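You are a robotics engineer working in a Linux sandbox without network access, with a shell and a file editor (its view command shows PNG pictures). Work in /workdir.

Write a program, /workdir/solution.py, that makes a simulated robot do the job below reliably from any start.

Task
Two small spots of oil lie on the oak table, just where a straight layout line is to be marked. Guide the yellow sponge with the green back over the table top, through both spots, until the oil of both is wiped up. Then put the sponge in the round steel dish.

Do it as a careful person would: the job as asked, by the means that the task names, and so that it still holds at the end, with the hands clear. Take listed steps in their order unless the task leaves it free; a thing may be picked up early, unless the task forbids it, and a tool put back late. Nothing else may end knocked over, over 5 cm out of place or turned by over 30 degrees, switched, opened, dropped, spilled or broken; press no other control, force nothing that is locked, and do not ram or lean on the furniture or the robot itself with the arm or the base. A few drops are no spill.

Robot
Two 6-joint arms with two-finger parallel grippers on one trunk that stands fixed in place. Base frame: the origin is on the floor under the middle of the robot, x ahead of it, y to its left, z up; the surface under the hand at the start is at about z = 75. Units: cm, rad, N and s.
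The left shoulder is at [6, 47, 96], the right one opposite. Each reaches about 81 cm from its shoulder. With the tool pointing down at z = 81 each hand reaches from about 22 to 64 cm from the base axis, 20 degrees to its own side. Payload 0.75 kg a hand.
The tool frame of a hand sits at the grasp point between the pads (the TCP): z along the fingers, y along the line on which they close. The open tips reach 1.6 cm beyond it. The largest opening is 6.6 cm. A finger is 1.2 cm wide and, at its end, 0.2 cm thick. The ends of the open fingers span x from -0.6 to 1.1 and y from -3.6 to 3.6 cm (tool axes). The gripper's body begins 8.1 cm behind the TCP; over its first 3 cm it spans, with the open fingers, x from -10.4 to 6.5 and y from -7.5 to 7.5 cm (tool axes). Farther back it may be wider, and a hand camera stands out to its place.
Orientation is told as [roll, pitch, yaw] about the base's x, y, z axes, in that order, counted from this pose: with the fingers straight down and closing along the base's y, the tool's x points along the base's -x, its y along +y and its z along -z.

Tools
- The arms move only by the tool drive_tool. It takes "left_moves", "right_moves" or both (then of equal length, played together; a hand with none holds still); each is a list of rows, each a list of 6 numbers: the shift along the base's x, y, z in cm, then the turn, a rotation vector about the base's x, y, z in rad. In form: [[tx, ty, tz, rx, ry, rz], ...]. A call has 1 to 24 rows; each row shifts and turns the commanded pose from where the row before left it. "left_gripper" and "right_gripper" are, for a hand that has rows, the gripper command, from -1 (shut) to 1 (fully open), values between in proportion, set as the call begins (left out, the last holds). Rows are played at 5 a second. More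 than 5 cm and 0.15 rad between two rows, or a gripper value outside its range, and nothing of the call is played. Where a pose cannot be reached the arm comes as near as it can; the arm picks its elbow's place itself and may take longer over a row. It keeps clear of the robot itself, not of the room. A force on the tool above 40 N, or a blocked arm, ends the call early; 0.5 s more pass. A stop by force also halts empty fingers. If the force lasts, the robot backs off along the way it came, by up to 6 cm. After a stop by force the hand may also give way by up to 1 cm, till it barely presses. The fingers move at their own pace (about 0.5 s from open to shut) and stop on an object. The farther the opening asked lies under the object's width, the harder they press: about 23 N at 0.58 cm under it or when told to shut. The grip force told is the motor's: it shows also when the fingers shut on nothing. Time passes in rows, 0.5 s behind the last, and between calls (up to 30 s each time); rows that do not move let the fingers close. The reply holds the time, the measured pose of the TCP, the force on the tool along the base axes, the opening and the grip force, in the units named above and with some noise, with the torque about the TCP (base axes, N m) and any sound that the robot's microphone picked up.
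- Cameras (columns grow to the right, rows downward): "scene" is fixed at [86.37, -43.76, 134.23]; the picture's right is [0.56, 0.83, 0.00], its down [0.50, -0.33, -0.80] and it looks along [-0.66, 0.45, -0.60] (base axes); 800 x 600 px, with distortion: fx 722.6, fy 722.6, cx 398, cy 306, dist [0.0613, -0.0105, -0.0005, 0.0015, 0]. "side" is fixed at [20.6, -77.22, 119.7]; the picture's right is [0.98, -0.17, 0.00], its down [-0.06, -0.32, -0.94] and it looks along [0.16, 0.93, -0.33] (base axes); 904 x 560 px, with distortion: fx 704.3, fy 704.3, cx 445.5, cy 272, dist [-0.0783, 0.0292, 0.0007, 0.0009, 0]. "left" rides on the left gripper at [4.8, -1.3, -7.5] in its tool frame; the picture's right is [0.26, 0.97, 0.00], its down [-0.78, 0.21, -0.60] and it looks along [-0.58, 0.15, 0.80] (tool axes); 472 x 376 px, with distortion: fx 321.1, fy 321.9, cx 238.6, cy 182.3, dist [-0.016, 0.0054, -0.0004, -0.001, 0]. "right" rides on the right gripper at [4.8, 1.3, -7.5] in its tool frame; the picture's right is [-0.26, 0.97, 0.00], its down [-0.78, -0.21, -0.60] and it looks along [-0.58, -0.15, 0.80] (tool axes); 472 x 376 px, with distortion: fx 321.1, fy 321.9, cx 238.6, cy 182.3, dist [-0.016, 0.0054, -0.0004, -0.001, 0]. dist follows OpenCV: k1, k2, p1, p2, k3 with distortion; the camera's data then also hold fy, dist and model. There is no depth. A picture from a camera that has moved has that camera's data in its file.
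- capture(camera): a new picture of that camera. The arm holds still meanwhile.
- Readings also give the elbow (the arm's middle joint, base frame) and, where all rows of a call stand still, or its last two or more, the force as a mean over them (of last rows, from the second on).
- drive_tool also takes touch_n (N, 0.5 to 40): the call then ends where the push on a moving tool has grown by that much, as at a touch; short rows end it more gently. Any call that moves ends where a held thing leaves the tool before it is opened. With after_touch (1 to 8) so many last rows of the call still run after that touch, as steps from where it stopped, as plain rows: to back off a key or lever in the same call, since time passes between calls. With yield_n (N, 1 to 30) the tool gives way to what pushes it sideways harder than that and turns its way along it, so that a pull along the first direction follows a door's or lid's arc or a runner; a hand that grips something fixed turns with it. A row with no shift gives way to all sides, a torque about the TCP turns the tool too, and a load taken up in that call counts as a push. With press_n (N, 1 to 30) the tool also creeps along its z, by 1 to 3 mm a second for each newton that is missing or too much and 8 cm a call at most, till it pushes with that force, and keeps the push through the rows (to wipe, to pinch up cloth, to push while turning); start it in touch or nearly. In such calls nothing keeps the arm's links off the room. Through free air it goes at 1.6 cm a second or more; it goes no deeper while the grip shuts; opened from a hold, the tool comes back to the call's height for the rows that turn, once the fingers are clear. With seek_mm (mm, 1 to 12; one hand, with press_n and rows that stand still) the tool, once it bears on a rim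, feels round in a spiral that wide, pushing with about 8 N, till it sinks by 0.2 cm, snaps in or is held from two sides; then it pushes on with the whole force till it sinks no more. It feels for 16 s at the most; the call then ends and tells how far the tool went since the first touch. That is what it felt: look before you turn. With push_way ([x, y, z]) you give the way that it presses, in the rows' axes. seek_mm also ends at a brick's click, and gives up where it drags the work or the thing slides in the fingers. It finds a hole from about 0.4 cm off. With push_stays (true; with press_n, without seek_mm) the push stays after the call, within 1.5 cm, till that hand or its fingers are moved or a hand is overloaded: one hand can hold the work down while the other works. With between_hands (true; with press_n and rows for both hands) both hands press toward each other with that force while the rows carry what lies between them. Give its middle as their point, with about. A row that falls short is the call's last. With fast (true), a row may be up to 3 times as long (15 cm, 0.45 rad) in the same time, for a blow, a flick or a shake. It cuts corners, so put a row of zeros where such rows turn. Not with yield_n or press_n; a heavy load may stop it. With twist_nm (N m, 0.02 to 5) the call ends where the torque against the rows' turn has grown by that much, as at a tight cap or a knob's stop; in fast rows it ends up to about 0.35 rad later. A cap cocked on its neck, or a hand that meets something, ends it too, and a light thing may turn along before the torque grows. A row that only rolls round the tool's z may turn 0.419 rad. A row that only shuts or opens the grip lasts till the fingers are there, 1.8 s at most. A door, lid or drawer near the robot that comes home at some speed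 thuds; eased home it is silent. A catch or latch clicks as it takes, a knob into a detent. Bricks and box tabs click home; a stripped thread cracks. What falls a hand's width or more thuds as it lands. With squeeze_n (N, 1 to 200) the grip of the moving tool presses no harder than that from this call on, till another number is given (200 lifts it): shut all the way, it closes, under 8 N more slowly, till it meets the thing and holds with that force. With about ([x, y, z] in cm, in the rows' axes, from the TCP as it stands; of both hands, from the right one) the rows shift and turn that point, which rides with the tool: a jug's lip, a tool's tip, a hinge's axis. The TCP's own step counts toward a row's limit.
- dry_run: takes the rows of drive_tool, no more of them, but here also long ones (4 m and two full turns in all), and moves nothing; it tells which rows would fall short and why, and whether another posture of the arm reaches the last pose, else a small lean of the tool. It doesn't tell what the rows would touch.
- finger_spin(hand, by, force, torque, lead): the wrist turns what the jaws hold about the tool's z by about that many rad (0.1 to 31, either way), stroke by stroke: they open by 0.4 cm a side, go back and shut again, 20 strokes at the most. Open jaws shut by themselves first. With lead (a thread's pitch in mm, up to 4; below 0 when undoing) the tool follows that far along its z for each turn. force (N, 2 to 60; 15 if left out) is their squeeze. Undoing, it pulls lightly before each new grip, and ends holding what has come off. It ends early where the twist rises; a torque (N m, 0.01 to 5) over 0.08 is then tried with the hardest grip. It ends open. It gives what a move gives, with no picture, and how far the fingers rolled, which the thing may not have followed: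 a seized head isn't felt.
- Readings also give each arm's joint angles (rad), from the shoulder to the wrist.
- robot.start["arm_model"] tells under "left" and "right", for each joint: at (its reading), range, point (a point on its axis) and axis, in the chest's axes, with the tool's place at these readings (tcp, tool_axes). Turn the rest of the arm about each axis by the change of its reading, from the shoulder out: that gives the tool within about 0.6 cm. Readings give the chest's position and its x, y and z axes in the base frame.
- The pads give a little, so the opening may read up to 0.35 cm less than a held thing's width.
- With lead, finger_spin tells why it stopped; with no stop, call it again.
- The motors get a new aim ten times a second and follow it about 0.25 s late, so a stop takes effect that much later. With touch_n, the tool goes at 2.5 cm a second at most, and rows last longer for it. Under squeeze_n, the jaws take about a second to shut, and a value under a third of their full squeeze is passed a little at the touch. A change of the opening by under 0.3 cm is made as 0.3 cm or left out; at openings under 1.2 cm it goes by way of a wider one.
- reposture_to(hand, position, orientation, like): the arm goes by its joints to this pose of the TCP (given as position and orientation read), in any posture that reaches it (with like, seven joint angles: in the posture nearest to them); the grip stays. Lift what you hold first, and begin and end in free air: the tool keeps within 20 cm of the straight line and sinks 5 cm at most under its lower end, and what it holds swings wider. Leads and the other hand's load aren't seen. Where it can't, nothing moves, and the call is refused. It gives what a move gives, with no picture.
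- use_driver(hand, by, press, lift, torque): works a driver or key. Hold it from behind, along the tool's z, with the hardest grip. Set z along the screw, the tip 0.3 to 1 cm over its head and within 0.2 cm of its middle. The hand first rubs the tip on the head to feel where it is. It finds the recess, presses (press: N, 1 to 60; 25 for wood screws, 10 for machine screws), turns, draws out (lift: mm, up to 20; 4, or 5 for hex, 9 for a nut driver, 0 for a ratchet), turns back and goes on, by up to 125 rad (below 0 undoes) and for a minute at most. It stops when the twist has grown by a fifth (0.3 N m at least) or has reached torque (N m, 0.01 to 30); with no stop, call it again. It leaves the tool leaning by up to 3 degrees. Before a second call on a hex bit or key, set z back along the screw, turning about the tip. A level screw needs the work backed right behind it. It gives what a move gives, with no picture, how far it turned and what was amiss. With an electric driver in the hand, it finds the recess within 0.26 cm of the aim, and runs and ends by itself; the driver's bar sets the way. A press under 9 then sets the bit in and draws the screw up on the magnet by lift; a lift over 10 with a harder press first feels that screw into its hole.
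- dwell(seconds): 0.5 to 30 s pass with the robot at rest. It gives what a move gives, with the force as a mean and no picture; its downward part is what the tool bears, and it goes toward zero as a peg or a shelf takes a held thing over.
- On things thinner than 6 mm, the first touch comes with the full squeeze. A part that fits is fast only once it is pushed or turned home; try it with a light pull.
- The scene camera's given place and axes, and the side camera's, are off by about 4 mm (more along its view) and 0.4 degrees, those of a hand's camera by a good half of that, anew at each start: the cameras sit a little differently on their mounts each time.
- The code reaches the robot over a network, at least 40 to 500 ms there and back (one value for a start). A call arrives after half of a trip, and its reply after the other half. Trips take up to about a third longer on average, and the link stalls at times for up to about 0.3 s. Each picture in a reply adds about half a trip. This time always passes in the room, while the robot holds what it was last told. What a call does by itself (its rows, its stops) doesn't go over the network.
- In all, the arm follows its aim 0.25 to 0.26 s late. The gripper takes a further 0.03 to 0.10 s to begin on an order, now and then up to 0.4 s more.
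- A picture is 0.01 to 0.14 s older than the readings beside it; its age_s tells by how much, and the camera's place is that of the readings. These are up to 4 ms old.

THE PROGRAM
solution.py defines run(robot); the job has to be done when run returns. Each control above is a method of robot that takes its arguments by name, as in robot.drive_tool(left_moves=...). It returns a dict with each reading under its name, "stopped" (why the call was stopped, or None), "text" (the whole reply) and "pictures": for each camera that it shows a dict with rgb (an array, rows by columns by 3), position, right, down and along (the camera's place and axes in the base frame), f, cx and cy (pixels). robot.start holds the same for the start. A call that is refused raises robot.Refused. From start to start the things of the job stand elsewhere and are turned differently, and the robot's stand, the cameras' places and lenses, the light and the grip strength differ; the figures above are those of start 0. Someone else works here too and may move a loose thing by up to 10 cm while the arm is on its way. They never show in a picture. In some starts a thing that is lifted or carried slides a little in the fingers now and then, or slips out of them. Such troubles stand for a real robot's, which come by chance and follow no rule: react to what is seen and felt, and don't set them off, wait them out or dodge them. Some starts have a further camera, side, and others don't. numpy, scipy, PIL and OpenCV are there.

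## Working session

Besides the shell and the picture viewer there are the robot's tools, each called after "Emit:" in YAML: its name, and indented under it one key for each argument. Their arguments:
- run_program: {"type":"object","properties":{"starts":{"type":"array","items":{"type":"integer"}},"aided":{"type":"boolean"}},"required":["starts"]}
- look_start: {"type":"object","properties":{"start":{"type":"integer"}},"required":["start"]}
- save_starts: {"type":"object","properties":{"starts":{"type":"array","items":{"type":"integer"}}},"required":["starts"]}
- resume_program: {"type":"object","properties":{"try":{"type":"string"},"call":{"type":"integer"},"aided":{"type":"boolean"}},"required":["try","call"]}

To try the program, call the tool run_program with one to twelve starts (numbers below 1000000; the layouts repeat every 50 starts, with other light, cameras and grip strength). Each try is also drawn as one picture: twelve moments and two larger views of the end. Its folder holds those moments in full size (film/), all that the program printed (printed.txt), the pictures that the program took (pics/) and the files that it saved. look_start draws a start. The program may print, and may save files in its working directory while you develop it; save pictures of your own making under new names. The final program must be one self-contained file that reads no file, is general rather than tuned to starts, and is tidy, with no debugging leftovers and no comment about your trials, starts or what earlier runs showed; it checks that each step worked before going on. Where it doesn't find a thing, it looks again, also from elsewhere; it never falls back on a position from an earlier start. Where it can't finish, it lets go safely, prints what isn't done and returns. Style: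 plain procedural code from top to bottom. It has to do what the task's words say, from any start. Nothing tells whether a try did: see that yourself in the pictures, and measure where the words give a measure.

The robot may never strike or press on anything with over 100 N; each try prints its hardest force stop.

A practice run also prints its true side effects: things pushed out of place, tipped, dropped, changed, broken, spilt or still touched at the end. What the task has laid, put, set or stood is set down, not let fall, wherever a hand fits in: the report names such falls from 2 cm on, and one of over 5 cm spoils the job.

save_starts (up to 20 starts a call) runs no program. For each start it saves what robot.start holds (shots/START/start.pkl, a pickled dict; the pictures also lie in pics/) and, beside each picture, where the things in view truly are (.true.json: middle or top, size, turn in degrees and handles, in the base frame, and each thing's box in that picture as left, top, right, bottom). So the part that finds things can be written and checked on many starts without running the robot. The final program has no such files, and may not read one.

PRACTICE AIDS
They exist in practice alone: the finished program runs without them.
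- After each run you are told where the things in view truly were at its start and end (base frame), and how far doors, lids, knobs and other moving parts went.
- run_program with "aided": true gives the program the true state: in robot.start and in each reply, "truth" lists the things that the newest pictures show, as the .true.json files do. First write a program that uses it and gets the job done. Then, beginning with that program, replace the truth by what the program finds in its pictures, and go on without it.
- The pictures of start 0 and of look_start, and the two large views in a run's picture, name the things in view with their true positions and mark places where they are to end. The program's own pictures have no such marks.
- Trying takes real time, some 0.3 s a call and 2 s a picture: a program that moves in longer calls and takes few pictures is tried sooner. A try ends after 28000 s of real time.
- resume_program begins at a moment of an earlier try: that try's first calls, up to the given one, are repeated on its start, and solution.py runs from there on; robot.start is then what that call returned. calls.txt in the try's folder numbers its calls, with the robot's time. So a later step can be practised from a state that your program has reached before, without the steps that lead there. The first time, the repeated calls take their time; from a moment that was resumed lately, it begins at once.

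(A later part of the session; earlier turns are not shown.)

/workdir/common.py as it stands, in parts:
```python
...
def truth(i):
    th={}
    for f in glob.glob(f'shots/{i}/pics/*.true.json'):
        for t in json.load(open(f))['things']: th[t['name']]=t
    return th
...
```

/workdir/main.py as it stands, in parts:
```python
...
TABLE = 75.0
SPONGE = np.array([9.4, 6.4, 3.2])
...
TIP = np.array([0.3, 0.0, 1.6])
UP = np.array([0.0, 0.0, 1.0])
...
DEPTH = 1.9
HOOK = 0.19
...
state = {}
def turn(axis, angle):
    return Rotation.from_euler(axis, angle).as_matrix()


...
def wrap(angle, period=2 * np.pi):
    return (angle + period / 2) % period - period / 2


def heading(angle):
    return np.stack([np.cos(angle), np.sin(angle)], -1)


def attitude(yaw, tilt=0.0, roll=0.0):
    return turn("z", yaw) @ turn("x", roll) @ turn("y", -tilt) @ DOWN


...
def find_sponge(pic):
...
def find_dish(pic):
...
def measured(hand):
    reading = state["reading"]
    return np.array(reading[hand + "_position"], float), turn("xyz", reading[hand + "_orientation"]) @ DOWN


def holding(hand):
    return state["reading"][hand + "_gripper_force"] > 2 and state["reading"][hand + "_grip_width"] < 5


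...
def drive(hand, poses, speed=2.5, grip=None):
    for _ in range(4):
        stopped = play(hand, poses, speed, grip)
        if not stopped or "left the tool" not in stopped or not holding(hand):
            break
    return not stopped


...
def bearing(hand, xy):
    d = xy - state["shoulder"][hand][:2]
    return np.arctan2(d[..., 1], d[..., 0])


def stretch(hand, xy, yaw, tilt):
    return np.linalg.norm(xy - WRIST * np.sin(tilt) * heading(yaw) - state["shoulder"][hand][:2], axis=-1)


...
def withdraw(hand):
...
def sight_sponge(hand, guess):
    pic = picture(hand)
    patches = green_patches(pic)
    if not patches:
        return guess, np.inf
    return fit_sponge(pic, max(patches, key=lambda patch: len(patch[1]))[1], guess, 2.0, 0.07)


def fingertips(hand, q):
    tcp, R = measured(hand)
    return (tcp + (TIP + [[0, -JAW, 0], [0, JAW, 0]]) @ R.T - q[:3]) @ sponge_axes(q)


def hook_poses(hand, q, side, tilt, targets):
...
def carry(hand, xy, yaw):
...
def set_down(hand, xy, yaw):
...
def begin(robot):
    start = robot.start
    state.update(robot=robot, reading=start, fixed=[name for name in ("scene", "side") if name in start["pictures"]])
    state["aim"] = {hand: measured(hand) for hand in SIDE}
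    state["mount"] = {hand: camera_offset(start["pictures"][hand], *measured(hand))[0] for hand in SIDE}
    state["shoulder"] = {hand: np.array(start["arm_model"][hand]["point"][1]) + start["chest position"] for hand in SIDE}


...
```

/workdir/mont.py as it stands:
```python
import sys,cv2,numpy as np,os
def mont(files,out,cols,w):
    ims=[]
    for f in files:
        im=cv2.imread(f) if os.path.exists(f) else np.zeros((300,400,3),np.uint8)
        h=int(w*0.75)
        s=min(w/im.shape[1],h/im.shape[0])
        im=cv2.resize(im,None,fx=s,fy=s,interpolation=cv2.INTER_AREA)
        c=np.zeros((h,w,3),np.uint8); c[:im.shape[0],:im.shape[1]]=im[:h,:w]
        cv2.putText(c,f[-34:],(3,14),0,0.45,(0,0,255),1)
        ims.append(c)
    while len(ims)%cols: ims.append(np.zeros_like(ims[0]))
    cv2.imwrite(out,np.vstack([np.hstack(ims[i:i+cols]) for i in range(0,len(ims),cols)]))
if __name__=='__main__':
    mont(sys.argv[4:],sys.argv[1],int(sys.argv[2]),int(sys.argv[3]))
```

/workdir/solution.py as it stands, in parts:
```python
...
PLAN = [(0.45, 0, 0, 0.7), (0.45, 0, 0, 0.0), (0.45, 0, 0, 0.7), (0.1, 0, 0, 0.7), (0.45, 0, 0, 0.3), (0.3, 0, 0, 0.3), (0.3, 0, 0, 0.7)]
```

View /workdir/view/m.png

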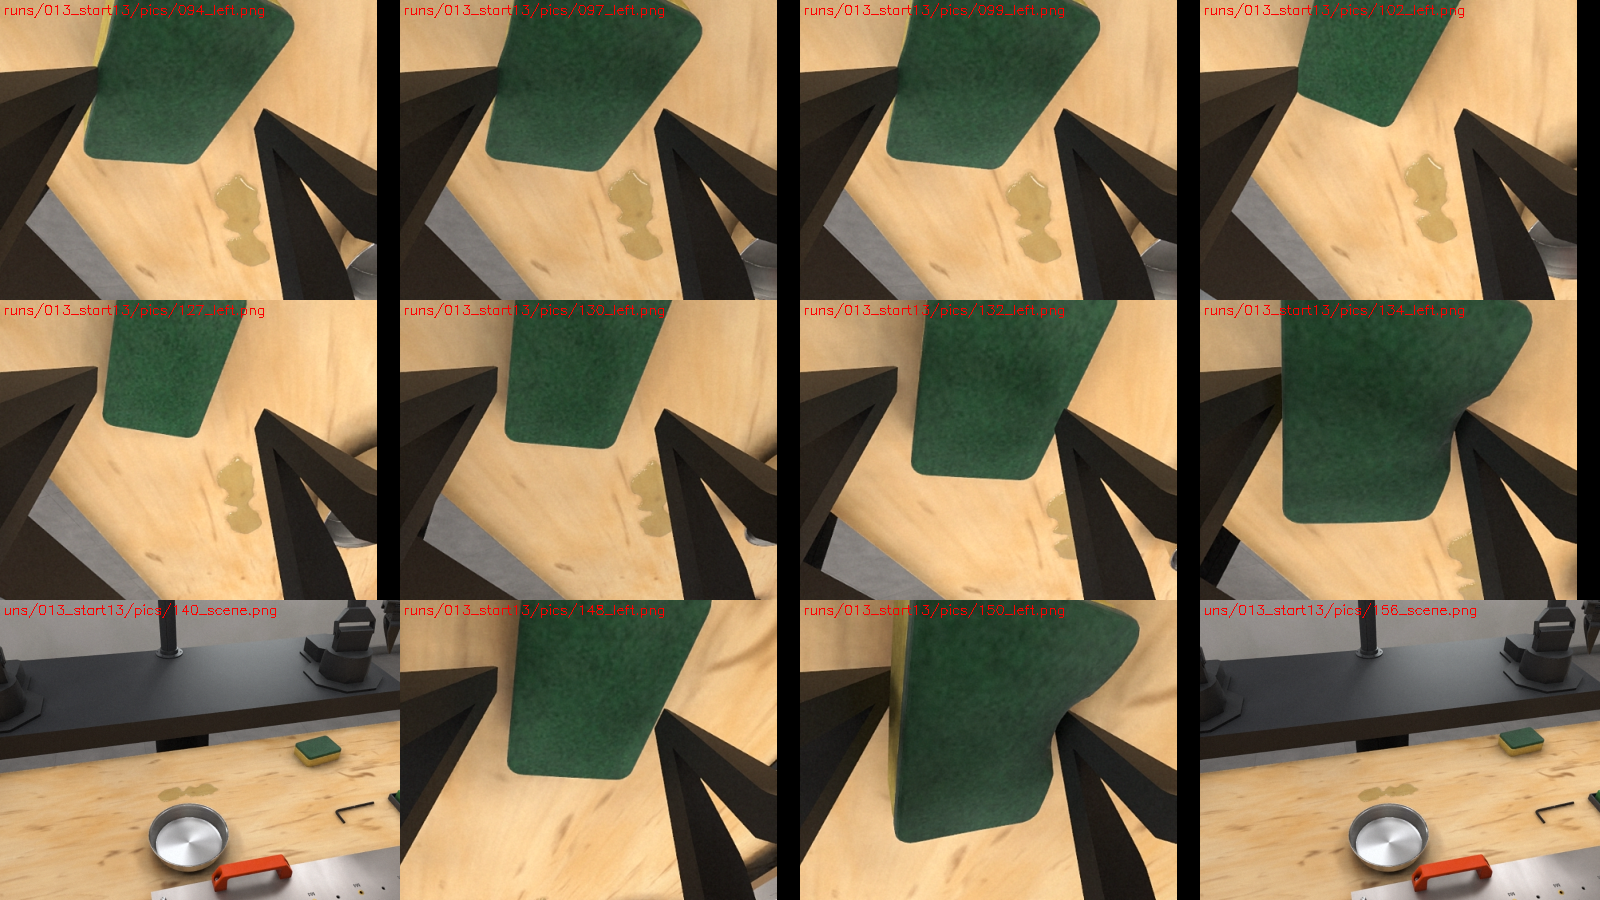

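```bash
cd /workdir && python3 -c "
from common import *
print(truth(0)['sponge']); print([ (k,v) for k,v in truth(0).items() if 'dish' in k])
for i in range(40):
    t=truth(i); s=t.get('sponge'); d=[v for k,v in t.items() if 'dish' in k]
    print(i, s and (s['centre'][:2], {k:v for k,v in s.items() if 'turn' in k or 'yaw' in k}), d and d[0]['centre'][:2], end=' | ')
"; cat runs/008_start11/printed.txt | cut -c1-170 | head -60
```

```text
{'name': 'sponge', 'centre': [37.9, 10.3, 76.6], 'corners': [[42.6, 7.7, 75.3], [38.5, 15.7, 75.3], [33.2, 12.9, 75.3], [37.3, 4.9, 76.7]], 'top_z': 78.2, 'box': [166, 21, 289, 125]}
[('parts dish', {'name': 'parts dish', 'top': [52.0, -10.0, 76.4], 'size': [9.4, 9.4], 'yaw': -90.0}), ('steel parts dish', {'name': 'steel parts dish', 'centre': [52.0, -10.0, 77.1], 'size': [15.0, 14.6, 4.2], 'yaw': -90.0, 'tilt': 0, 'foot_top_z': [75.0, 79.2]})]
   l t 3.1 p [ 30.17  43.89 102.61] err [ 0.17 -0.1   0.61] F [12.5, -3.3, 1.3] w 6.59 0.1 
   r t 5.1 p [ 30.25 -43.82 102.09] err [0.25 0.19 0.09] F [12.4, 1.5, 3.4] w 6.59 0.0 
find_oil (array([ 28.3 , -16.05]), array([32.35, -3.15]))
find_sponge (array([33.89,  8.92, 78.2 ,  1.88]), 0.49)
   rim [ 45.75 -14.42] 82
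find_dish [ 45.75 -14.42]
plan left yaw -1.26 tilt 0.00 stretch 47.2
   l t 8.3 p [31.57 11.46 92.3 ] err [-0.35  0.49  0.53] F [-7.7, 12.9, 0.8] w 6.59 0.1 
   l t 10.4 p [33.27  9.01 85.29] err [-0.43  0.46  0.52] F [-8.1, 11.2, 1.3] w 6.59 0.1 
   sight [35.01  8.69 78.08] [-72.9   1.3  -1.9] misfit 0.20 tips [-1.19 -4.37  5.26] [-1.22  2.18  6.07]
   l t 12.5 p [33.85  8.1  81.72] err [-0.26  0.65  0.52] F [-6.6, 13.9, 3.4] w 6.59 0.1 
   sight [34.87  8.5  78.13] [-73.    1.4  -2. ] misfit 0.20 tips [-0.23 -3.89  1.44] [-0.3   2.59  2.68]
   l t 14.6 p [34.05  7.82 79.82] err [-0.38  0.51  0.55] F [-6.0, 11.3, 3.8] w 6.59 0.1 
   sight [34.79  8.45 78.13] [-73.    1.5  -2.1] misfit 0.27 tips [ 0.06 -3.76 -0.46] [0.08 2.72 0.77]
   l t 19.1 p [35.38  8.19 77.89] err [-0.6   0.31  0.58] F [-10.1, 10.8, 4.9] w 6.59 0.1 
   sight [35.12  8.67 77.98] [-71.3   2.   -2.1] misfit 0.57 tips [ 0.15 -3.2  -1.68] [ 0.35  3.39 -1.68]
   l t 20.8 p [35.53  8.09 77.95] err [-0.45  0.21  0.64] F [-6.8, 6.4, 4.9] w 3.81 7.0 
GRASP True {'shift': [0.89, -0.47], 'ahead': -0.68, 'floor': 77.95, 'spare': 1.52, 'yaw': -1.24, 'tilt': 0.0}
   l t 22.7 p [35.29  8.54 81.03] err [-0.69  0.66 -1.42] F [-1.8, 2.1, -8.2] w 3.78 6.0 
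   l t 25.1 p [32.21  4.6  82.75] err [-0.13  0.43  0.3 ] F [-7.4, 15.1, -0.4] w 3.78 5.8 
carry left [31.75  5.25] -2.03 True height 4.8
   l t 27.1 p [32.37  4.24 79.83] err [-0.05  0.33  0.78] F [-0.4, 2.8, 4.6] w 3.78 5.3 
   l t 28.7 p [32.35  4.2  78.41] err [-0.03  0.23  0.86] F [0.9, -1.1, 6.0] w 3.78 6.0 
   l t 30.1 p [32.35  4.12 78.09] err [-0.03  0.15  1.  ] F [1.1, -1.9, 7.2] w 3.81 6.3 
SET_DOWN True
HAND_OVER True
   l t 32.1 p [32.33  4.12 78.07] err [-0.05  0.15  0.98] F [4.2, -6.2, -0.7] w 6.59 0.1 
   l t 36.0 p [32.2   4.2  83.65] err [-0.5   0.68 -1.42] F [-2.7, 3.0, -8.8] w 6.59 0.1 
   l t 37.8 p [31.03  6.08 92.14] err [-0.1   0.   -0.86] F [9.0, -15.5, -2.6] w 6.59 0.1 
   l t 41.7 p [ 30.02  44.02 102.6 ] err [0.02 0.03 0.6 ] F [8.0, -1.9, -0.9] w 6.59 0.0 
find_sponge (array([33.01,  4.24, 78.2 ,  1.11]), 0.45)
   rim [ 45.75 -14.42] 84
find_dish [ 45.75 -14.42]
plan right yaw 1.11 tilt 0.40 stretch 50.2
   r t 45.6 p [31.09  0.96 91.69] err [-0.1  -0.45 -0.07] F [-6.2, -16.3, 0.0] w 6.59 0.1 
   r t 47.8 p [32.22  3.71 84.61] err [-0.37 -0.36 -0.15] F [-7.7, -16.1, 3.4] w 6.59 0.1 
   sight [33.73  3.75 78.17] [63.5 -0.8 -0.6] misfit 0.20 tips [-0.39 -2.28  5.41] [-0.45  4.24  4.34]
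   r t 49.6 p [32.8   4.29 81.74] err [-0.06 -0.51 -0.25] F [-6.2, -15.1, 4.0] w 6.59 0.0 
   sight [33.72  3.81 78.18] [63.5 -0.9 -0.5] misfit 0.24 tips [ 0.32 -2.55  2.63] [0.33 3.93 1.39]
   r t 51.7 p [33.01  4.73 80.34] err [-0.09  0.02  0.24] F [1.7, 3.7, 4.5] w 6.59 0.0 
   sight [33.72  3.81 78.17] [63.5 -0.8 -0.5] misfit 0.37 tips [ 0.86 -2.53  1.26] [ 0.86  3.95 -0.  ]
   r t 56.6 p [34.22  3.35 77.71] err [-0.28 -0.14  0.07] F [-2.9, -4.0, 4.8] w 6.59 0.1 
   sight [34.25  3.37 78.13] [63.1 -0.3 -0.5] misfit 0.86 tips [ 0.33 -3.29 -1.97] [ 0.25  3.31 -2.06]
   r t 58.3 p [34.24  3.37 77.71] err [-0.26 -0.12  0.07] F [-8.6, -13.0, 4.9] w 3.84 7.2 
GRASP True {'shift': [0.71, -0.43], 'ahead': 0.01, 'floor': 77.71, 'spare': 1.14, 'yaw': 1.1, 'tilt': 0.4}
WAITING_PLACE [ 43.3 -31.5]
   r t 60.1 p [33.87  2.65 79.6 ] err [-0.63 -0.84 -2.61] F [-0.5, -0.1, -8.8] w 3.81 6.7 
   r t 61.6 p [30.86  1.22 80.31] err [-0.07 -0.58 -1.9 ] F [10.0, 16.2, -6.7] w 3.81 6.5 
carry right [30.23  2.24] 1.11 True height 2.6
   r t 63.9 p [31.11  1.77 77.79] err [ 0.18 -0.03  0.58] F [1.2, 1.5, 6.8] w 3.84 6.8 
   r t 70.8 p [ 31.44 -21.5   77.39] err [-0.01  0.39  0.18] F [8.6, 10.7, -2.5] w 3.84 7.7 
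   r t 77.9 p [31.14  1.33 77.48] err [ 0.21 -0.47  0.27] F [-7.1, -16.8, 7.0] w 3.84 7.4 
   r t 84.9 p [ 31.39 -21.54  77.41] err [-0.06  0.35  0.2 ] F [7.9, 10.7, -2.1] w 3.84 7.7 
   r t 86.8 p [ 30.83 -22.43  81.47] err [-0.62 -0.54 -0.74] F [-0.7, 0.4, -11.6] w 3.81 7.2 
   r t 89.6 p [ 43.5  -32.03  82.38] err [-0.5  -0.09  0.17] F [-10.6, -4.2, 1.6] w 3.81 6.7 
carry right [ 43.3 -31.5] 0.39 True height 4.7
oil_left 0
   rim [ 45.75 -14.44] 78
find_dish [ 45.75 -14.44]
   r t 92.7 p [ 31.34 -22.19  81.68] err [-0.11 -0.3  -0.53] F [9.0, 8.8, -6.6] w 3.81 7.2 Traceback (most recent call last):
  File "<string>", line 6, in <module>
    print(i, s and (s['centre'][:2], {k:v for k,v in s.items() if 'turn' in k or 'yaw' in k}), d and d[0]['centre'][:2], end=' | ')
                                                                                                     ~~~~^^^^^^^^^^
KeyError: 'centre'
```

```bash
cd /workdir && cp main.py main_v1.py && cat > exp2.py <<'EOF'

np.set_printoptions(precision=2, suppress=True, linewidth=200)
notes = []


def top(hand):
    r = state["robot"].capture(camera=hand)
    t = [t for t in r["truth"] if t["name"] == "sponge"]
    return (np.array(t[0]["centre"]), t[0]["top_z"]) if t else (np.zeros(3), 0)


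def grasp(hand, seen, yaw, tilt):
    side = 1 if wrap(yaw - bearing(hand, seen[:2])) > 0 else -1
    R = attitude(yaw, tilt, -side * HOOK)
    q = np.r_[seen[:2], TABLE + SPONGE[2], yaw, 0, 0]
    above = q[:3] + 5 * UP - R @ TIP
    high = above + np.r_[-3 * heading(bearing(hand, q[:2])), 7]
    if measured(hand)[0][2] > TABLE + 14:
        drive(hand, [(high, R)], speed=4, grip=1)
    drive(hand, [(above, R)], speed=1.5)
    steps = ((5.5, 0.8, [(1.1, 1.5, HOOK)]),
             (1.0, 0.4, [(0.5, -0.5, HOOK)]))
    for leeway, speed, targets in steps:
        before = q
        q, misfit = sight_sponge(hand, before)
        if misfit > 1.5 or np.linalg.norm(q[:2] - before[:2]) > leeway:
            notes.append("lost %.1f" % misfit)
            return False
        if not drive(hand, hook_poses(hand, q, side, tilt, targets), speed):
            return False
    for k in range(5):
        q, misfit = sight_sponge(hand, q)
        tip = fingertips(hand, q)[max(side, 0)]
        gap = side * tip[1] - SPONGE[1] / 2
        notes.append("(%.2f %.1f)" % (gap, tip[2]))
        if gap < 0.12 and tip[2] < -0.3:
            break
        drive(hand, hook_poses(hand, q, side, tilt, [(-0.3 if tip[2] < -0.3 else 0.4, -0.7, HOOK)]), 0.25)
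    drive(hand, hook_poses(hand, q, side, tilt, [(-0.3, -0.9, 0.03), (-0.5, -DEPTH, 0)]), 0.25)
    shift = q[:2] - seen[:2]
    q, misfit = sight_sponge(hand, q)
    tips = fingertips(hand, q)
    notes.append("end %.2f %.1f m%.1f" % (side * tips[max(side, 0), 1] - 3.2, tips[:, 2].max(), misfit))
    if misfit > 1.8 or tips[:, 2].max() > -1.1 or abs(tips[:, :2].mean(0)).max() > 1.5:
        return False
    drive(hand, [], grip=GRIP)
    tcp = measured(hand)[0]
    state["held"] = {
        "shift": 0 * shift, "ahead": (q[:2] - tcp[:2]) @ heading(q[3]), "floor": tcp[2], "spare": SPONGE[2] + tips[:, 2].min(),
        "R": turn("z", -q[3]) @ turn("xy", np.clip(q[4:], -0.08, 0.08)) @ attitude(q[3], tilt), "yaw": q[3], "tilt": tilt}
    return holding(hand)


def leave(hand, how, q, tilt, side):
    a, R = state["aim"][hand]
    p = measured(hand)[0]
    back = np.r_[-heading(q[3]), 0]
    if how[0] == "slide":
        a = np.r_[p[:2], a[2] + 0.3]
        drive(hand, [(a + how[1] * back, R)], speed=how[2])
        a = state["aim"][hand][0]
        drive(hand, [(a + 6.5 * UP + how[3] * back, R)], speed=1.2)
    if how[0] == "rev":
        q, _ = sight_sponge(hand, q)
        drive(hand, hook_poses(hand, q, side, tilt, [(-0.5, -1.3, 0.36)]), 0.3)
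        q, _ = sight_sponge(hand, q)
        t = fingertips(hand, q)
        notes.append("rev tips %s" % t[:, 1:].round(1).tolist())
        drive(hand, hook_poses(hand, q, side, tilt, [(1.5, -1.0, 0.36), (2.0, 4.5, 0.3)]), 0.6)


def shake(hand, kind, yaw):
    n = np.r_[heading(yaw + np.pi / 2), 0]
    a = np.r_[heading(yaw), 0]
    row = {"yaw": np.r_[0, 0, 0, 0, 0, 0.4], "side": np.r_[3 * n, 0, 0, 0], "up": np.r_[0, 0, 3, 0, 0, 0], "roll": np.r_[0, 0, 0, 0.3 * a]}[kind]
    rows = [row, 0 * row, -row, 0 * row] * 3 + [0 * row]
    state["reading"] = state["robot"].drive_tool(**{hand + "_moves": [r.tolist() for r in rows]}, fast=True)


def run(robot):
    global GRIP
    begin(robot)
    withdraw("right")
    hand = "left"
    q, _ = find_sponge(robot.start["pictures"]["scene"])
    state["dish"] = find_dish(robot.start["pictures"]["scene"])
    xy = np.array([35.0, 12.0])
    for k, (GRIP, how) in enumerate(PLAN):
        notes.clear()
        yaw = bearing(hand, q[:2]) + wrap(q[3] - bearing(hand, q[:2]), np.pi)
        tilt = 0.0 if stretch(hand, q[:2], yaw, 0) < 57 else 0.35
        ok = grasp(hand, q, yaw, tilt)
        goal = yaw
        if ok:
            goal = state["held"]["yaw"] + wrap(1.1 - state["held"]["yaw"], np.pi)
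            carry(hand, xy, goal); set_down(hand, xy, goal)
            drive(hand, [], grip=1)
        c0, _ = top(hand)
        side = 1 if wrap(goal - bearing(hand, xy)) > 0 else -1
        q = np.r_[c0[:2], 78.2, goal, 0, 0]
        leave(hand, how if ok else ("slide", 7, 1, 0), q, tilt, side)
        c, z = top(hand)
        q, _ = sight_sponge(hand, np.r_[c[:2], 78.2, goal, 0, 0])
        print(k, "" if ok else "FAILED", GRIP, how, *notes, "moved", (c - c0), "%.0f" % np.degrees(q[3] - goal), "SNAG" if z > 78.6 else "")
        for kind in ("yaw", "side", "roll", "up"):
            if z <= 78.6:
                break
            shake(hand, kind, goal)
            c, z = top(hand)
            print("    ", kind, c - c0, z)
        if z > 78.6:
            return
        q, _ = sight_sponge(hand, np.r_[c[:2], 78.2, q[3], 0, 0])
        a, R = state["aim"][hand]
        drive(hand, [(np.r_[a[:2], TABLE + 12], R)])
    withdraw(hand)
EOF
(cat main.py exp2.py; echo 'PLAN=[(0.1,("slide",7,0.8,0)),(0.1,("slide",3.5,0.8,1.5)),(0.1,("rev",))]*4') > solution.py
```

```text
(no output)
```

Emit:
run_program:
  starts: [13,2,20]
  aided: true

```text
start 13: the program ran to its end; ended at 362 s after 221 calls; force stops 3, the hardest at 41 N; side effects: none; picture: runs/014_start13/film.png
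truly, at the start (base frame, cm): sponge middle [44.8, 12.2, 76.6]; parts dish top [50.7, -7.5, 76.4], turned -98.0 degrees; steel parts dish middle [50.7, -7.5, 77.1], turned -98.0 degrees; hex key middle [49.5, 29.0, 75.2], turned -86.0 degrees; green practice cube middle [49.3, 39.7, 76.8], turned -88.0 degrees; blue practice cube middle [49.3, 43.5, 76.8], turned -90.0 degrees; cube tray middle [51.2, 43.5, 75.8], turned -90.0 degrees; black practice cube middle [53.1, 43.5, 76.8], turned -89.0 degrees; red practice cube middle [49.3, 47.3, 76.8], turned -92.0 degrees
truly, at the end (base frame, cm): sponge middle [37.1, 5.7, 78.3]; parts dish top [50.7, -7.5, 76.4], turned -98.0 degrees; thumb screw middle [53.2, 62.5, 76.4], turned -99.0 degrees; turntable power switch middle [30.2, -60.0, 82.3], turned to 0.0 degrees (shut 0.0, open 60.0); thumb screw middle [52.5, 58.4, 76.4], turned -90.0 degrees; stop box cord middle [62.8, 67.0, 64.4]; turntable mode switch middle [30.2, -65.5, 82.3], turned to 0.0 degrees (shut 0.0, open 60.0); thumb screw middle [52.5, 54.8, 76.4], turned -90.0 degrees; turntable disc middle [44.5, -71.0, 82.2], turned to 0.0 degrees (shut 0.0, open 360.0); red practice cube middle [50.5, 47.9, 76.8], turned -92.0 degrees; yellow practice cube middle [53.5, 47.3, 76.8], turned -92.0 degrees; black practice cube middle [53.2, 43.5, 76.8], turned -90.0 degrees; blue practice cube middle [49.4, 43.6, 76.8], turned -91.0 degrees; yellow box stop button middle [68.5, 44.7, 86.2], slid to -0.0 (shut 0.0, open 0.5); yellow box stop release knob middle [68.5, 44.7, 87.4], turned to -0.0 degrees (shut 0.0, open 40.0); cube tray middle [51.3, 43.6, 75.8], turned -91.0 degrees
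truly, parts that move: yellow box stop release knob turns from 0 (shut) to 40 (open) degrees: -0 at the start, -0 to -0 on the way, -0 at the end; yellow box stop button slides from 0 (shut) to 5 (open) mm: -0 at the start, -0 to -0 on the way, -0 at the end; turntable disc turns from 0 (shut) to 360 (open) degrees: 0 at the start, 0 to 0 on the way, 0 at the end; turntable power switch turns from 0 (shut) to 60 (open) degrees: 0 at the start, 0 to 0 on the way, 0 at the end; turntable mode switch turns from 0 (shut) to 60 (open) degrees: 0 at the start, 0 to 0 on the way, 0 at the end; turntable speed switch turns from 0 (shut) to 60 (open) degrees: 0 at the start, 0 to 0 on the way, 0 at the end
0  0.1 ('slide', 7, 0.8, 0) (0.72 -0.5) (0.03 -1.1) end 0.04 -1.8 m0.4 moved [-0.6 -0.4  0. ] -0 
1 FAILED 0.1 ('slide', 3.5, 0.8, 1.5) (-3.97 1.6) (-2.27 -1.3) end -1.00 0.3 m0.5 moved [0. 0. 0.] -16 
2 FAILED 0.1 ('rev',) lost 6.0 moved [0. 0. 0.] -9 
3  0.1 ('slide', 7, 0.8, 0) (0.45 0.7) (0.25 -0.2) (0.19 -0.3) (0.02 -0.8) end 0.08 -2.0 m0.2 moved [-1.8 -4.7  0. ] -6 
4 FAILED 0.1 ('slide', 3.5, 0.8, 1.5) (-3.13 1.8) (-0.27 -2.4) end 0.08 0.4 m0.5 moved [0. 0. 0.] -0 
5 FAILED 0.1 ('rev',) (0.59 -0.6) (0.70 -0.7) (0.64 -0.7) (0.84 -1.2) (1.07 -1.5) end 1.35 1.2 m0.9 moved [0. 0. 0.] 0 
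6 FAILED 0.1 ('slide', 7, 0.8, 0) lost inf moved [0. 0. 0.] 0 
7 FAILED 0.1 ('slide', 3.5, 0.8, 1.5) lost inf moved [0. 0. 0.] 0 
8 FAILED 0.1 ('rev',) lost 17.8 moved [0. 0. 0.] 0 
9 FAILED 0.1 ('slide', 7, 0.8, 0) (7.71 -0.4) (7.02 -1.3) (6.51 -2.1) (2.59 -1.9) (-0.03 -1.1) end -0.06 -0.2 m1.1 moved [3.4 2.7 1.6] 0 SNAG
     yaw [3.4 2.7 1.6] 81.5
     side [3.4 2.7 1.6] 81.5
     roll [3.4 2.7 1.6] 81.5
     up [3.4 2.7 1.6] 81.5

start 2: the program ran to its end; ended at 130 s after 86 calls; force stops 0; side effects: sponge is still touched; sponge was laid on the spill, not wiped over it; picture: runs/014_start2/film.png
truly, at the start (base frame, cm): sponge middle [40.7, 22.3, 76.6]; parts dish top [56.2, -3.6, 76.4], turned -1.0 degrees; steel parts dish middle [56.2, -3.6, 77.1], turned -1.0 degrees; hex key middle [54.5, 29.0, 75.2], turned -86.0 degrees; green practice cube middle [54.3, 39.7, 76.8], turned -88.0 degrees
truly, at the end (base frame, cm): sponge middle [31.5, 12.0, 86.0]; parts dish top [56.2, -3.6, 76.4], turned -1.0 degrees; turntable power switch middle [35.2, -60.0, 82.3], turned to 0.0 degrees (shut 0.0, open 60.0); hex key middle [54.5, 29.0, 75.2], turned -86.0 degrees; steel parts dish middle [56.2, -3.6, 77.1], turned -1.0 degrees; green practice cube middle [54.3, 39.7, 76.8], turned -88.0 degrees; turntable disc middle [49.5, -71.0, 82.2], turned to 0.0 degrees (shut 0.0, open 360.0); blue practice cube middle [54.3, 43.5, 76.8], turned -90.0 degrees; cube tray middle [56.2, 43.5, 75.8], turned -90.0 degrees; black practice cube middle [58.1, 43.5, 76.8], turned -89.0 degrees; red practice cube middle [54.3, 47.3, 76.8], turned -92.0 degrees
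truly, parts that move: yellow box stop release knob turns from 0 (shut) to 40 (open) degrees: -0 at the start, -0 to -0 on the way, -0 at the end; yellow box stop button slides from 0 (shut) to 5 (open) mm: -0 at the start, -0 to -0 on the way, -0 at the end; turntable disc turns from 0 (shut) to 360 (open) degrees: 0 at the start, 0 to 0 on the way, 0 at the end; turntable power switch turns from 0 (shut) to 60 (open) degrees: 0 at the start, 0 to 0 on the way, 0 at the end
0  0.1 ('slide', 7, 0.8, 0) (0.78 -0.4) (0.03 -1.1) end 0.07 -2.0 m0.3 moved [-0.1  0.3  0. ] 2 
1  0.1 ('slide', 3.5, 0.8, 1.5) (0.71 -0.3) (0.43 -0.6) (-0.00 -0.7) end 0.11 -1.9 m0.3 moved [-0.1  0.2  0. ] 5 
2  0.1 ('rev',) (0.39 0.4) (0.49 -0.9) (0.05 -0.7) end 0.11 -1.9 m0.3 rev tips [[-3.2, -3.0], [3.3, -2.2]] moved [-3.9  0.8  7.9] -82 SNAG
     yaw [-3.9  0.4  8.1] 89.0
     side [-3.7  0.6  8.3] 89.1
     roll [-3.9  0.6  8.3] 89.2
     up [-3.6  0.3  9.4] 90.3

start 20: the program ran to its end; ended at 206 s after 161 calls; force stops 0; side effects: sponge is still touched; picture: runs/014_start20/film.png
truly, at the start (base frame, cm): sponge middle [46.4, 16.9, 76.6]; parts dish top [52.0, -5.0, 76.4], turned -90.0 degrees; steel parts dish middle [52.0, -5.0, 77.1], turned -90.0 degrees; hex key middle [49.5, 29.0, 75.2], turned -86.0 degrees; green practice cube middle [49.3, 39.7, 76.8], turned -88.0 degrees; blue practice cube middle [49.3, 43.5, 76.8], turned -90.0 degrees
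truly, at the end (base frame, cm): sponge middle [32.0, 12.3, 85.0]; parts dish top [52.0, -5.0, 76.4], turned -90.0 degrees; turntable power switch middle [30.2, -60.0, 82.3], turned to 0.0 degrees (shut 0.0, open 60.0); hex key middle [49.5, 29.0, 75.2], turned -86.0 degrees; steel parts dish middle [52.0, -5.0, 77.1], turned -90.0 degrees; green practice cube middle [49.3, 39.7, 76.8], turned -88.0 degrees; turntable disc middle [44.5, -71.0, 82.2], turned to 0.0 degrees (shut 0.0, open 360.0); blue practice cube middle [49.3, 43.5, 76.8], turned -90.0 degrees; cube tray middle [51.2, 43.5, 75.8], turned -90.0 degrees; black practice cube middle [53.1, 43.5, 76.8], turned -89.0 degrees; red practice cube middle [49.3, 47.3, 76.8], turned -92.0 degrees; yellow practice cube middle [53.1, 47.3, 76.8], turned -91.0 degrees
truly, parts that move: yellow box stop release knob turns from 0 (shut) to 40 (open) degrees: -0 at the start, -0 to -0 on the way, -0 at the end; yellow box stop button slides from 0 (shut) to 5 (open) mm: -0 at the start, -0 to -0 on the way, -0 at the end; turntable disc turns from 0 (shut) to 360 (open) degrees: 0 at the start, 0 to 0 on the way, 0 at the end; turntable power switch turns from 0 (shut) to 60 (open) degrees: 0 at the start, 0 to 0 on the way, 0 at the end
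0  0.1 ('slide', 7, 0.8, 0) (0.61 -0.5) (0.00 -1.1) end 0.05 -1.8 m0.2 moved [-0.1  0.3  0. ] 4 
1  0.1 ('slide', 3.5, 0.8, 1.5) (0.97 -0.4) (-0.01 -0.8) end 0.00 -1.8 m0.2 moved [0.  2.7 2. ] 15 SNAG
     yaw [0.4 2.6 2.4] 82.3
     side [0.6 3.3 0. ] 78.2
2  0.1 ('rev',) (0.75 -0.1) (0.34 -0.8) (0.00 -0.7) end -0.04 -1.8 m0.3 rev tips [[-3.2, -2.8], [3.3, -2.1]] moved [0.1 4.4 0. ] 32 
3  0.1 ('slide', 7, 0.8, 0) (0.49 -0.7) (0.01 -0.9) end 0.02 -1.8 m0.3 moved [0.  0.4 0. ] -0 
4  0.1 ('slide', 3.5, 0.8, 1.5) (0.79 -0.1) (0.44 -0.8) (0.01 -0.7) end -0.03 -1.8 m0.6 moved [0.8 2.  0. ] 14 
5  0.1 ('rev',) (0.77 0.2) (0.50 -0.7) (0.01 -0.8) end 0.02 -1.8 m0.2 rev tips [[-3.2, -3.0], [3.3, -2.2]] moved [-3.8  1.1  7.4] 7 SNAG
     yaw [-3.3  0.9  7.1] 89.2
     side [-3.1  0.7  7.2] 89.2
     roll [-3.5  1.4  6.8] 88.9
     up [-3.   0.6  8.4] 90.5
```

```bash
cd /workdir && python3 mont.py view/m.png 4 400 $(ls runs/014_start13/pics/*_left.png | sed -n '6,21p'); grep -n "stop" runs/014_start13/calls.txt | head
```

```text
(no output)
```

View /workdir/view/m.png

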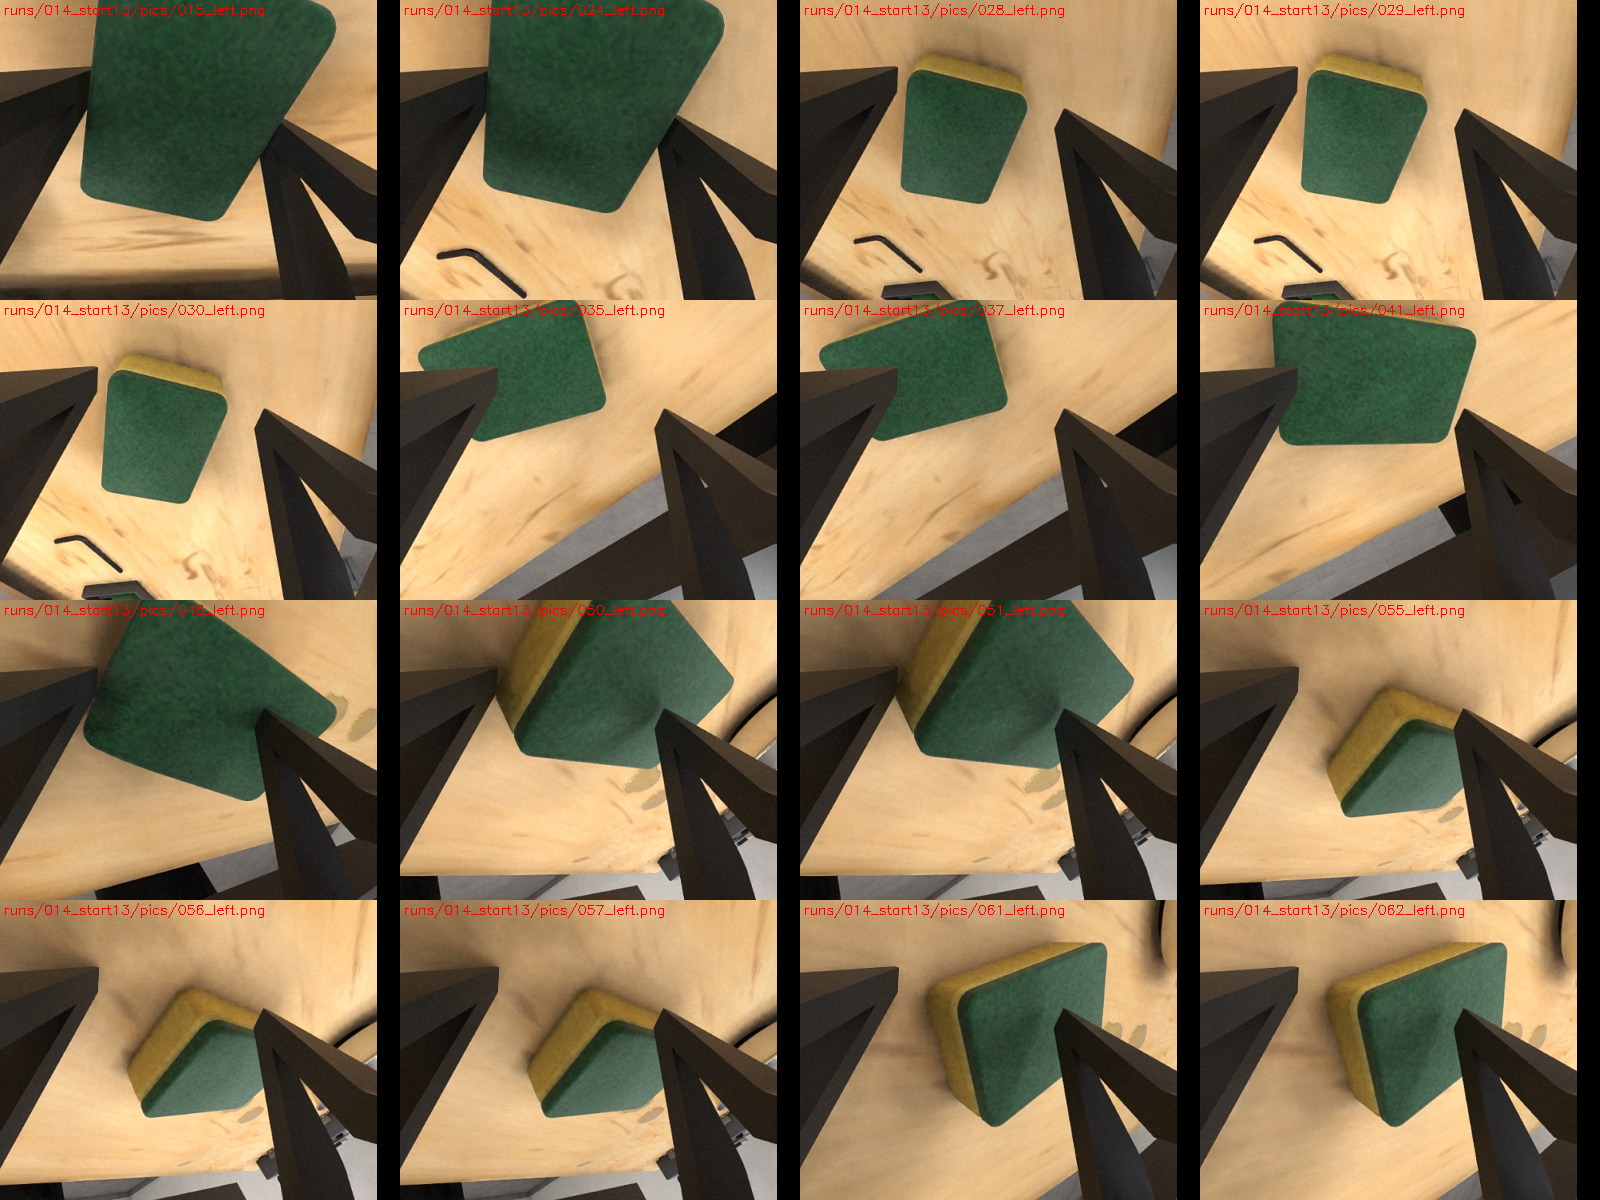

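```bash
cd /workdir && for s in 2 4 11; do ls runs/008_start$s/pics/*_right.png | tail -2; ls runs/008_start$s/pics/*_scene.png | tail -4 | head -2; done > /tmp/l; cat /tmp/l | tr '\n' ' '; python3 mont.py view/m.png 4 440 $(cat /tmp/l); sed -n '60,90p' runs/008_start11/printed.txt | cut -c1-150
```

```text
runs/008_start2/pics/136_right.png runs/008_start2/pics/141_right.png runs/008_start2/pics/138_scene.png runs/008_start2/pics/142_scene.png runs/008_start4/pics/085_right.png runs/008_start4/pics/090_right.png runs/008_start4/pics/087_scene.png runs/008_start4/pics/091_scene.png runs/008_start11/pics/079_right.png runs/008_start11/pics/084_right.png runs/008_start11/pics/081_scene.png runs/008_start11/pics/085_scene.png    r t 92.7 p [ 31.34 -22.19  81.68] err [-0.11 -0.3  -0.53] F [9.0, 8.8, -6.6] w 3.81 7.2 
carry right [ 30.74 -21.45] 0.8 True height 4.0
   r t 95.0 p [ 31.59 -21.87  77.91] err [0.14 0.02 0.7 ] F [3.3, -0.6, 7.6] w 3.84 7.2 
   r t 102.0 p [31.17  1.32 77.5 ] err [ 0.24 -0.48  0.29] F [-7.0, -16.4, 6.5] w 3.84 7.3 
   r t 108.9 p [ 31.48 -21.48  77.48] err [0.03 0.41 0.27] F [7.9, 10.5, -2.1] w 3.84 7.3 
   r t 110.9 p [ 30.85 -22.39  81.44] err [-0.6  -0.5  -0.77] F [-0.9, -1.0, -11.5] w 3.81 6.6 
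   r t 113.6 p [ 43.51 -32.1   82.4 ] err [-0.49 -0.16  0.19] F [-11.7, -2.8, 2.5] w 3.81 6.4 
carry right [ 43.3 -31.5] 0.39 True height 4.7
oil_left 0
film_change 0.0125
WIPE True
   rim [ 45.75 -14.44] 78
find_dish [ 45.75 -14.44]
   r t 115.7 p [ 43.25 -32.17  84.14] err [-0.75 -0.23 -1.07] F [-2.0, 0.0, -10.0] w 3.81 6.5 
   r t 118.7 p [ 46.24 -15.2   85.21] err [-0.21 -0.32  0.  ] F [-12.6, -10.4, 0.8] w 3.81 6.9 
carry right [ 45.75 -14.44] 0.69 True height 7.5
   rim [ 45.79 -14.46] 44
DISH_IN_PLACE True
   r t 121.9 p [ 46.66 -14.77  79.34] err [ 0.08 -0.09  0.53] F [2.8, 1.3, 6.1] w 3.81 6.9 
   r t 124.0 p [ 46.85 -14.61  78.66] err [0.44 0.22 1.35] F [-0.5, -1.3, 13.2] w 3.84 8.6 
   r t 125.5 p [ 46.97 -14.43  78.44] err [0.56 0.4  2.08] F [-3.9, -3.7, 18.9] w 3.87 9.9 
SET_DOWN True
PUT_IN_DISH True
   r t 127.4 p [ 46.95 -14.26  78.62] err [0.54 0.57 2.26] F [2.7, 2.8, 0.9] w 6.59 0.0 
   r t 131.8 p [ 46.85 -14.31  83.45] err [-0.65 -0.49 -2.17] F [0.6, -1.9, -9.9] w 6.59 0.0 
   r t 133.5 p [ 45.2  -15.56  91.61] err [ 0.05  0.14 -1.39] F [12.7, 10.1, -3.9] w 6.59 0.0 
   r t 136.3 p [ 30.3  -43.79 102.12] err [0.3  0.22 0.12] F [12.1, 3.2, 2.7] w 6.59 0.1 
find_sponge (array([ 47.25, -13.27,  78.2 ,   0.7 ]), 0.57)
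   rim [ 45.81 -14.4 ] 45
find_dish [ 45.81 -14.4 ]
Done.
```

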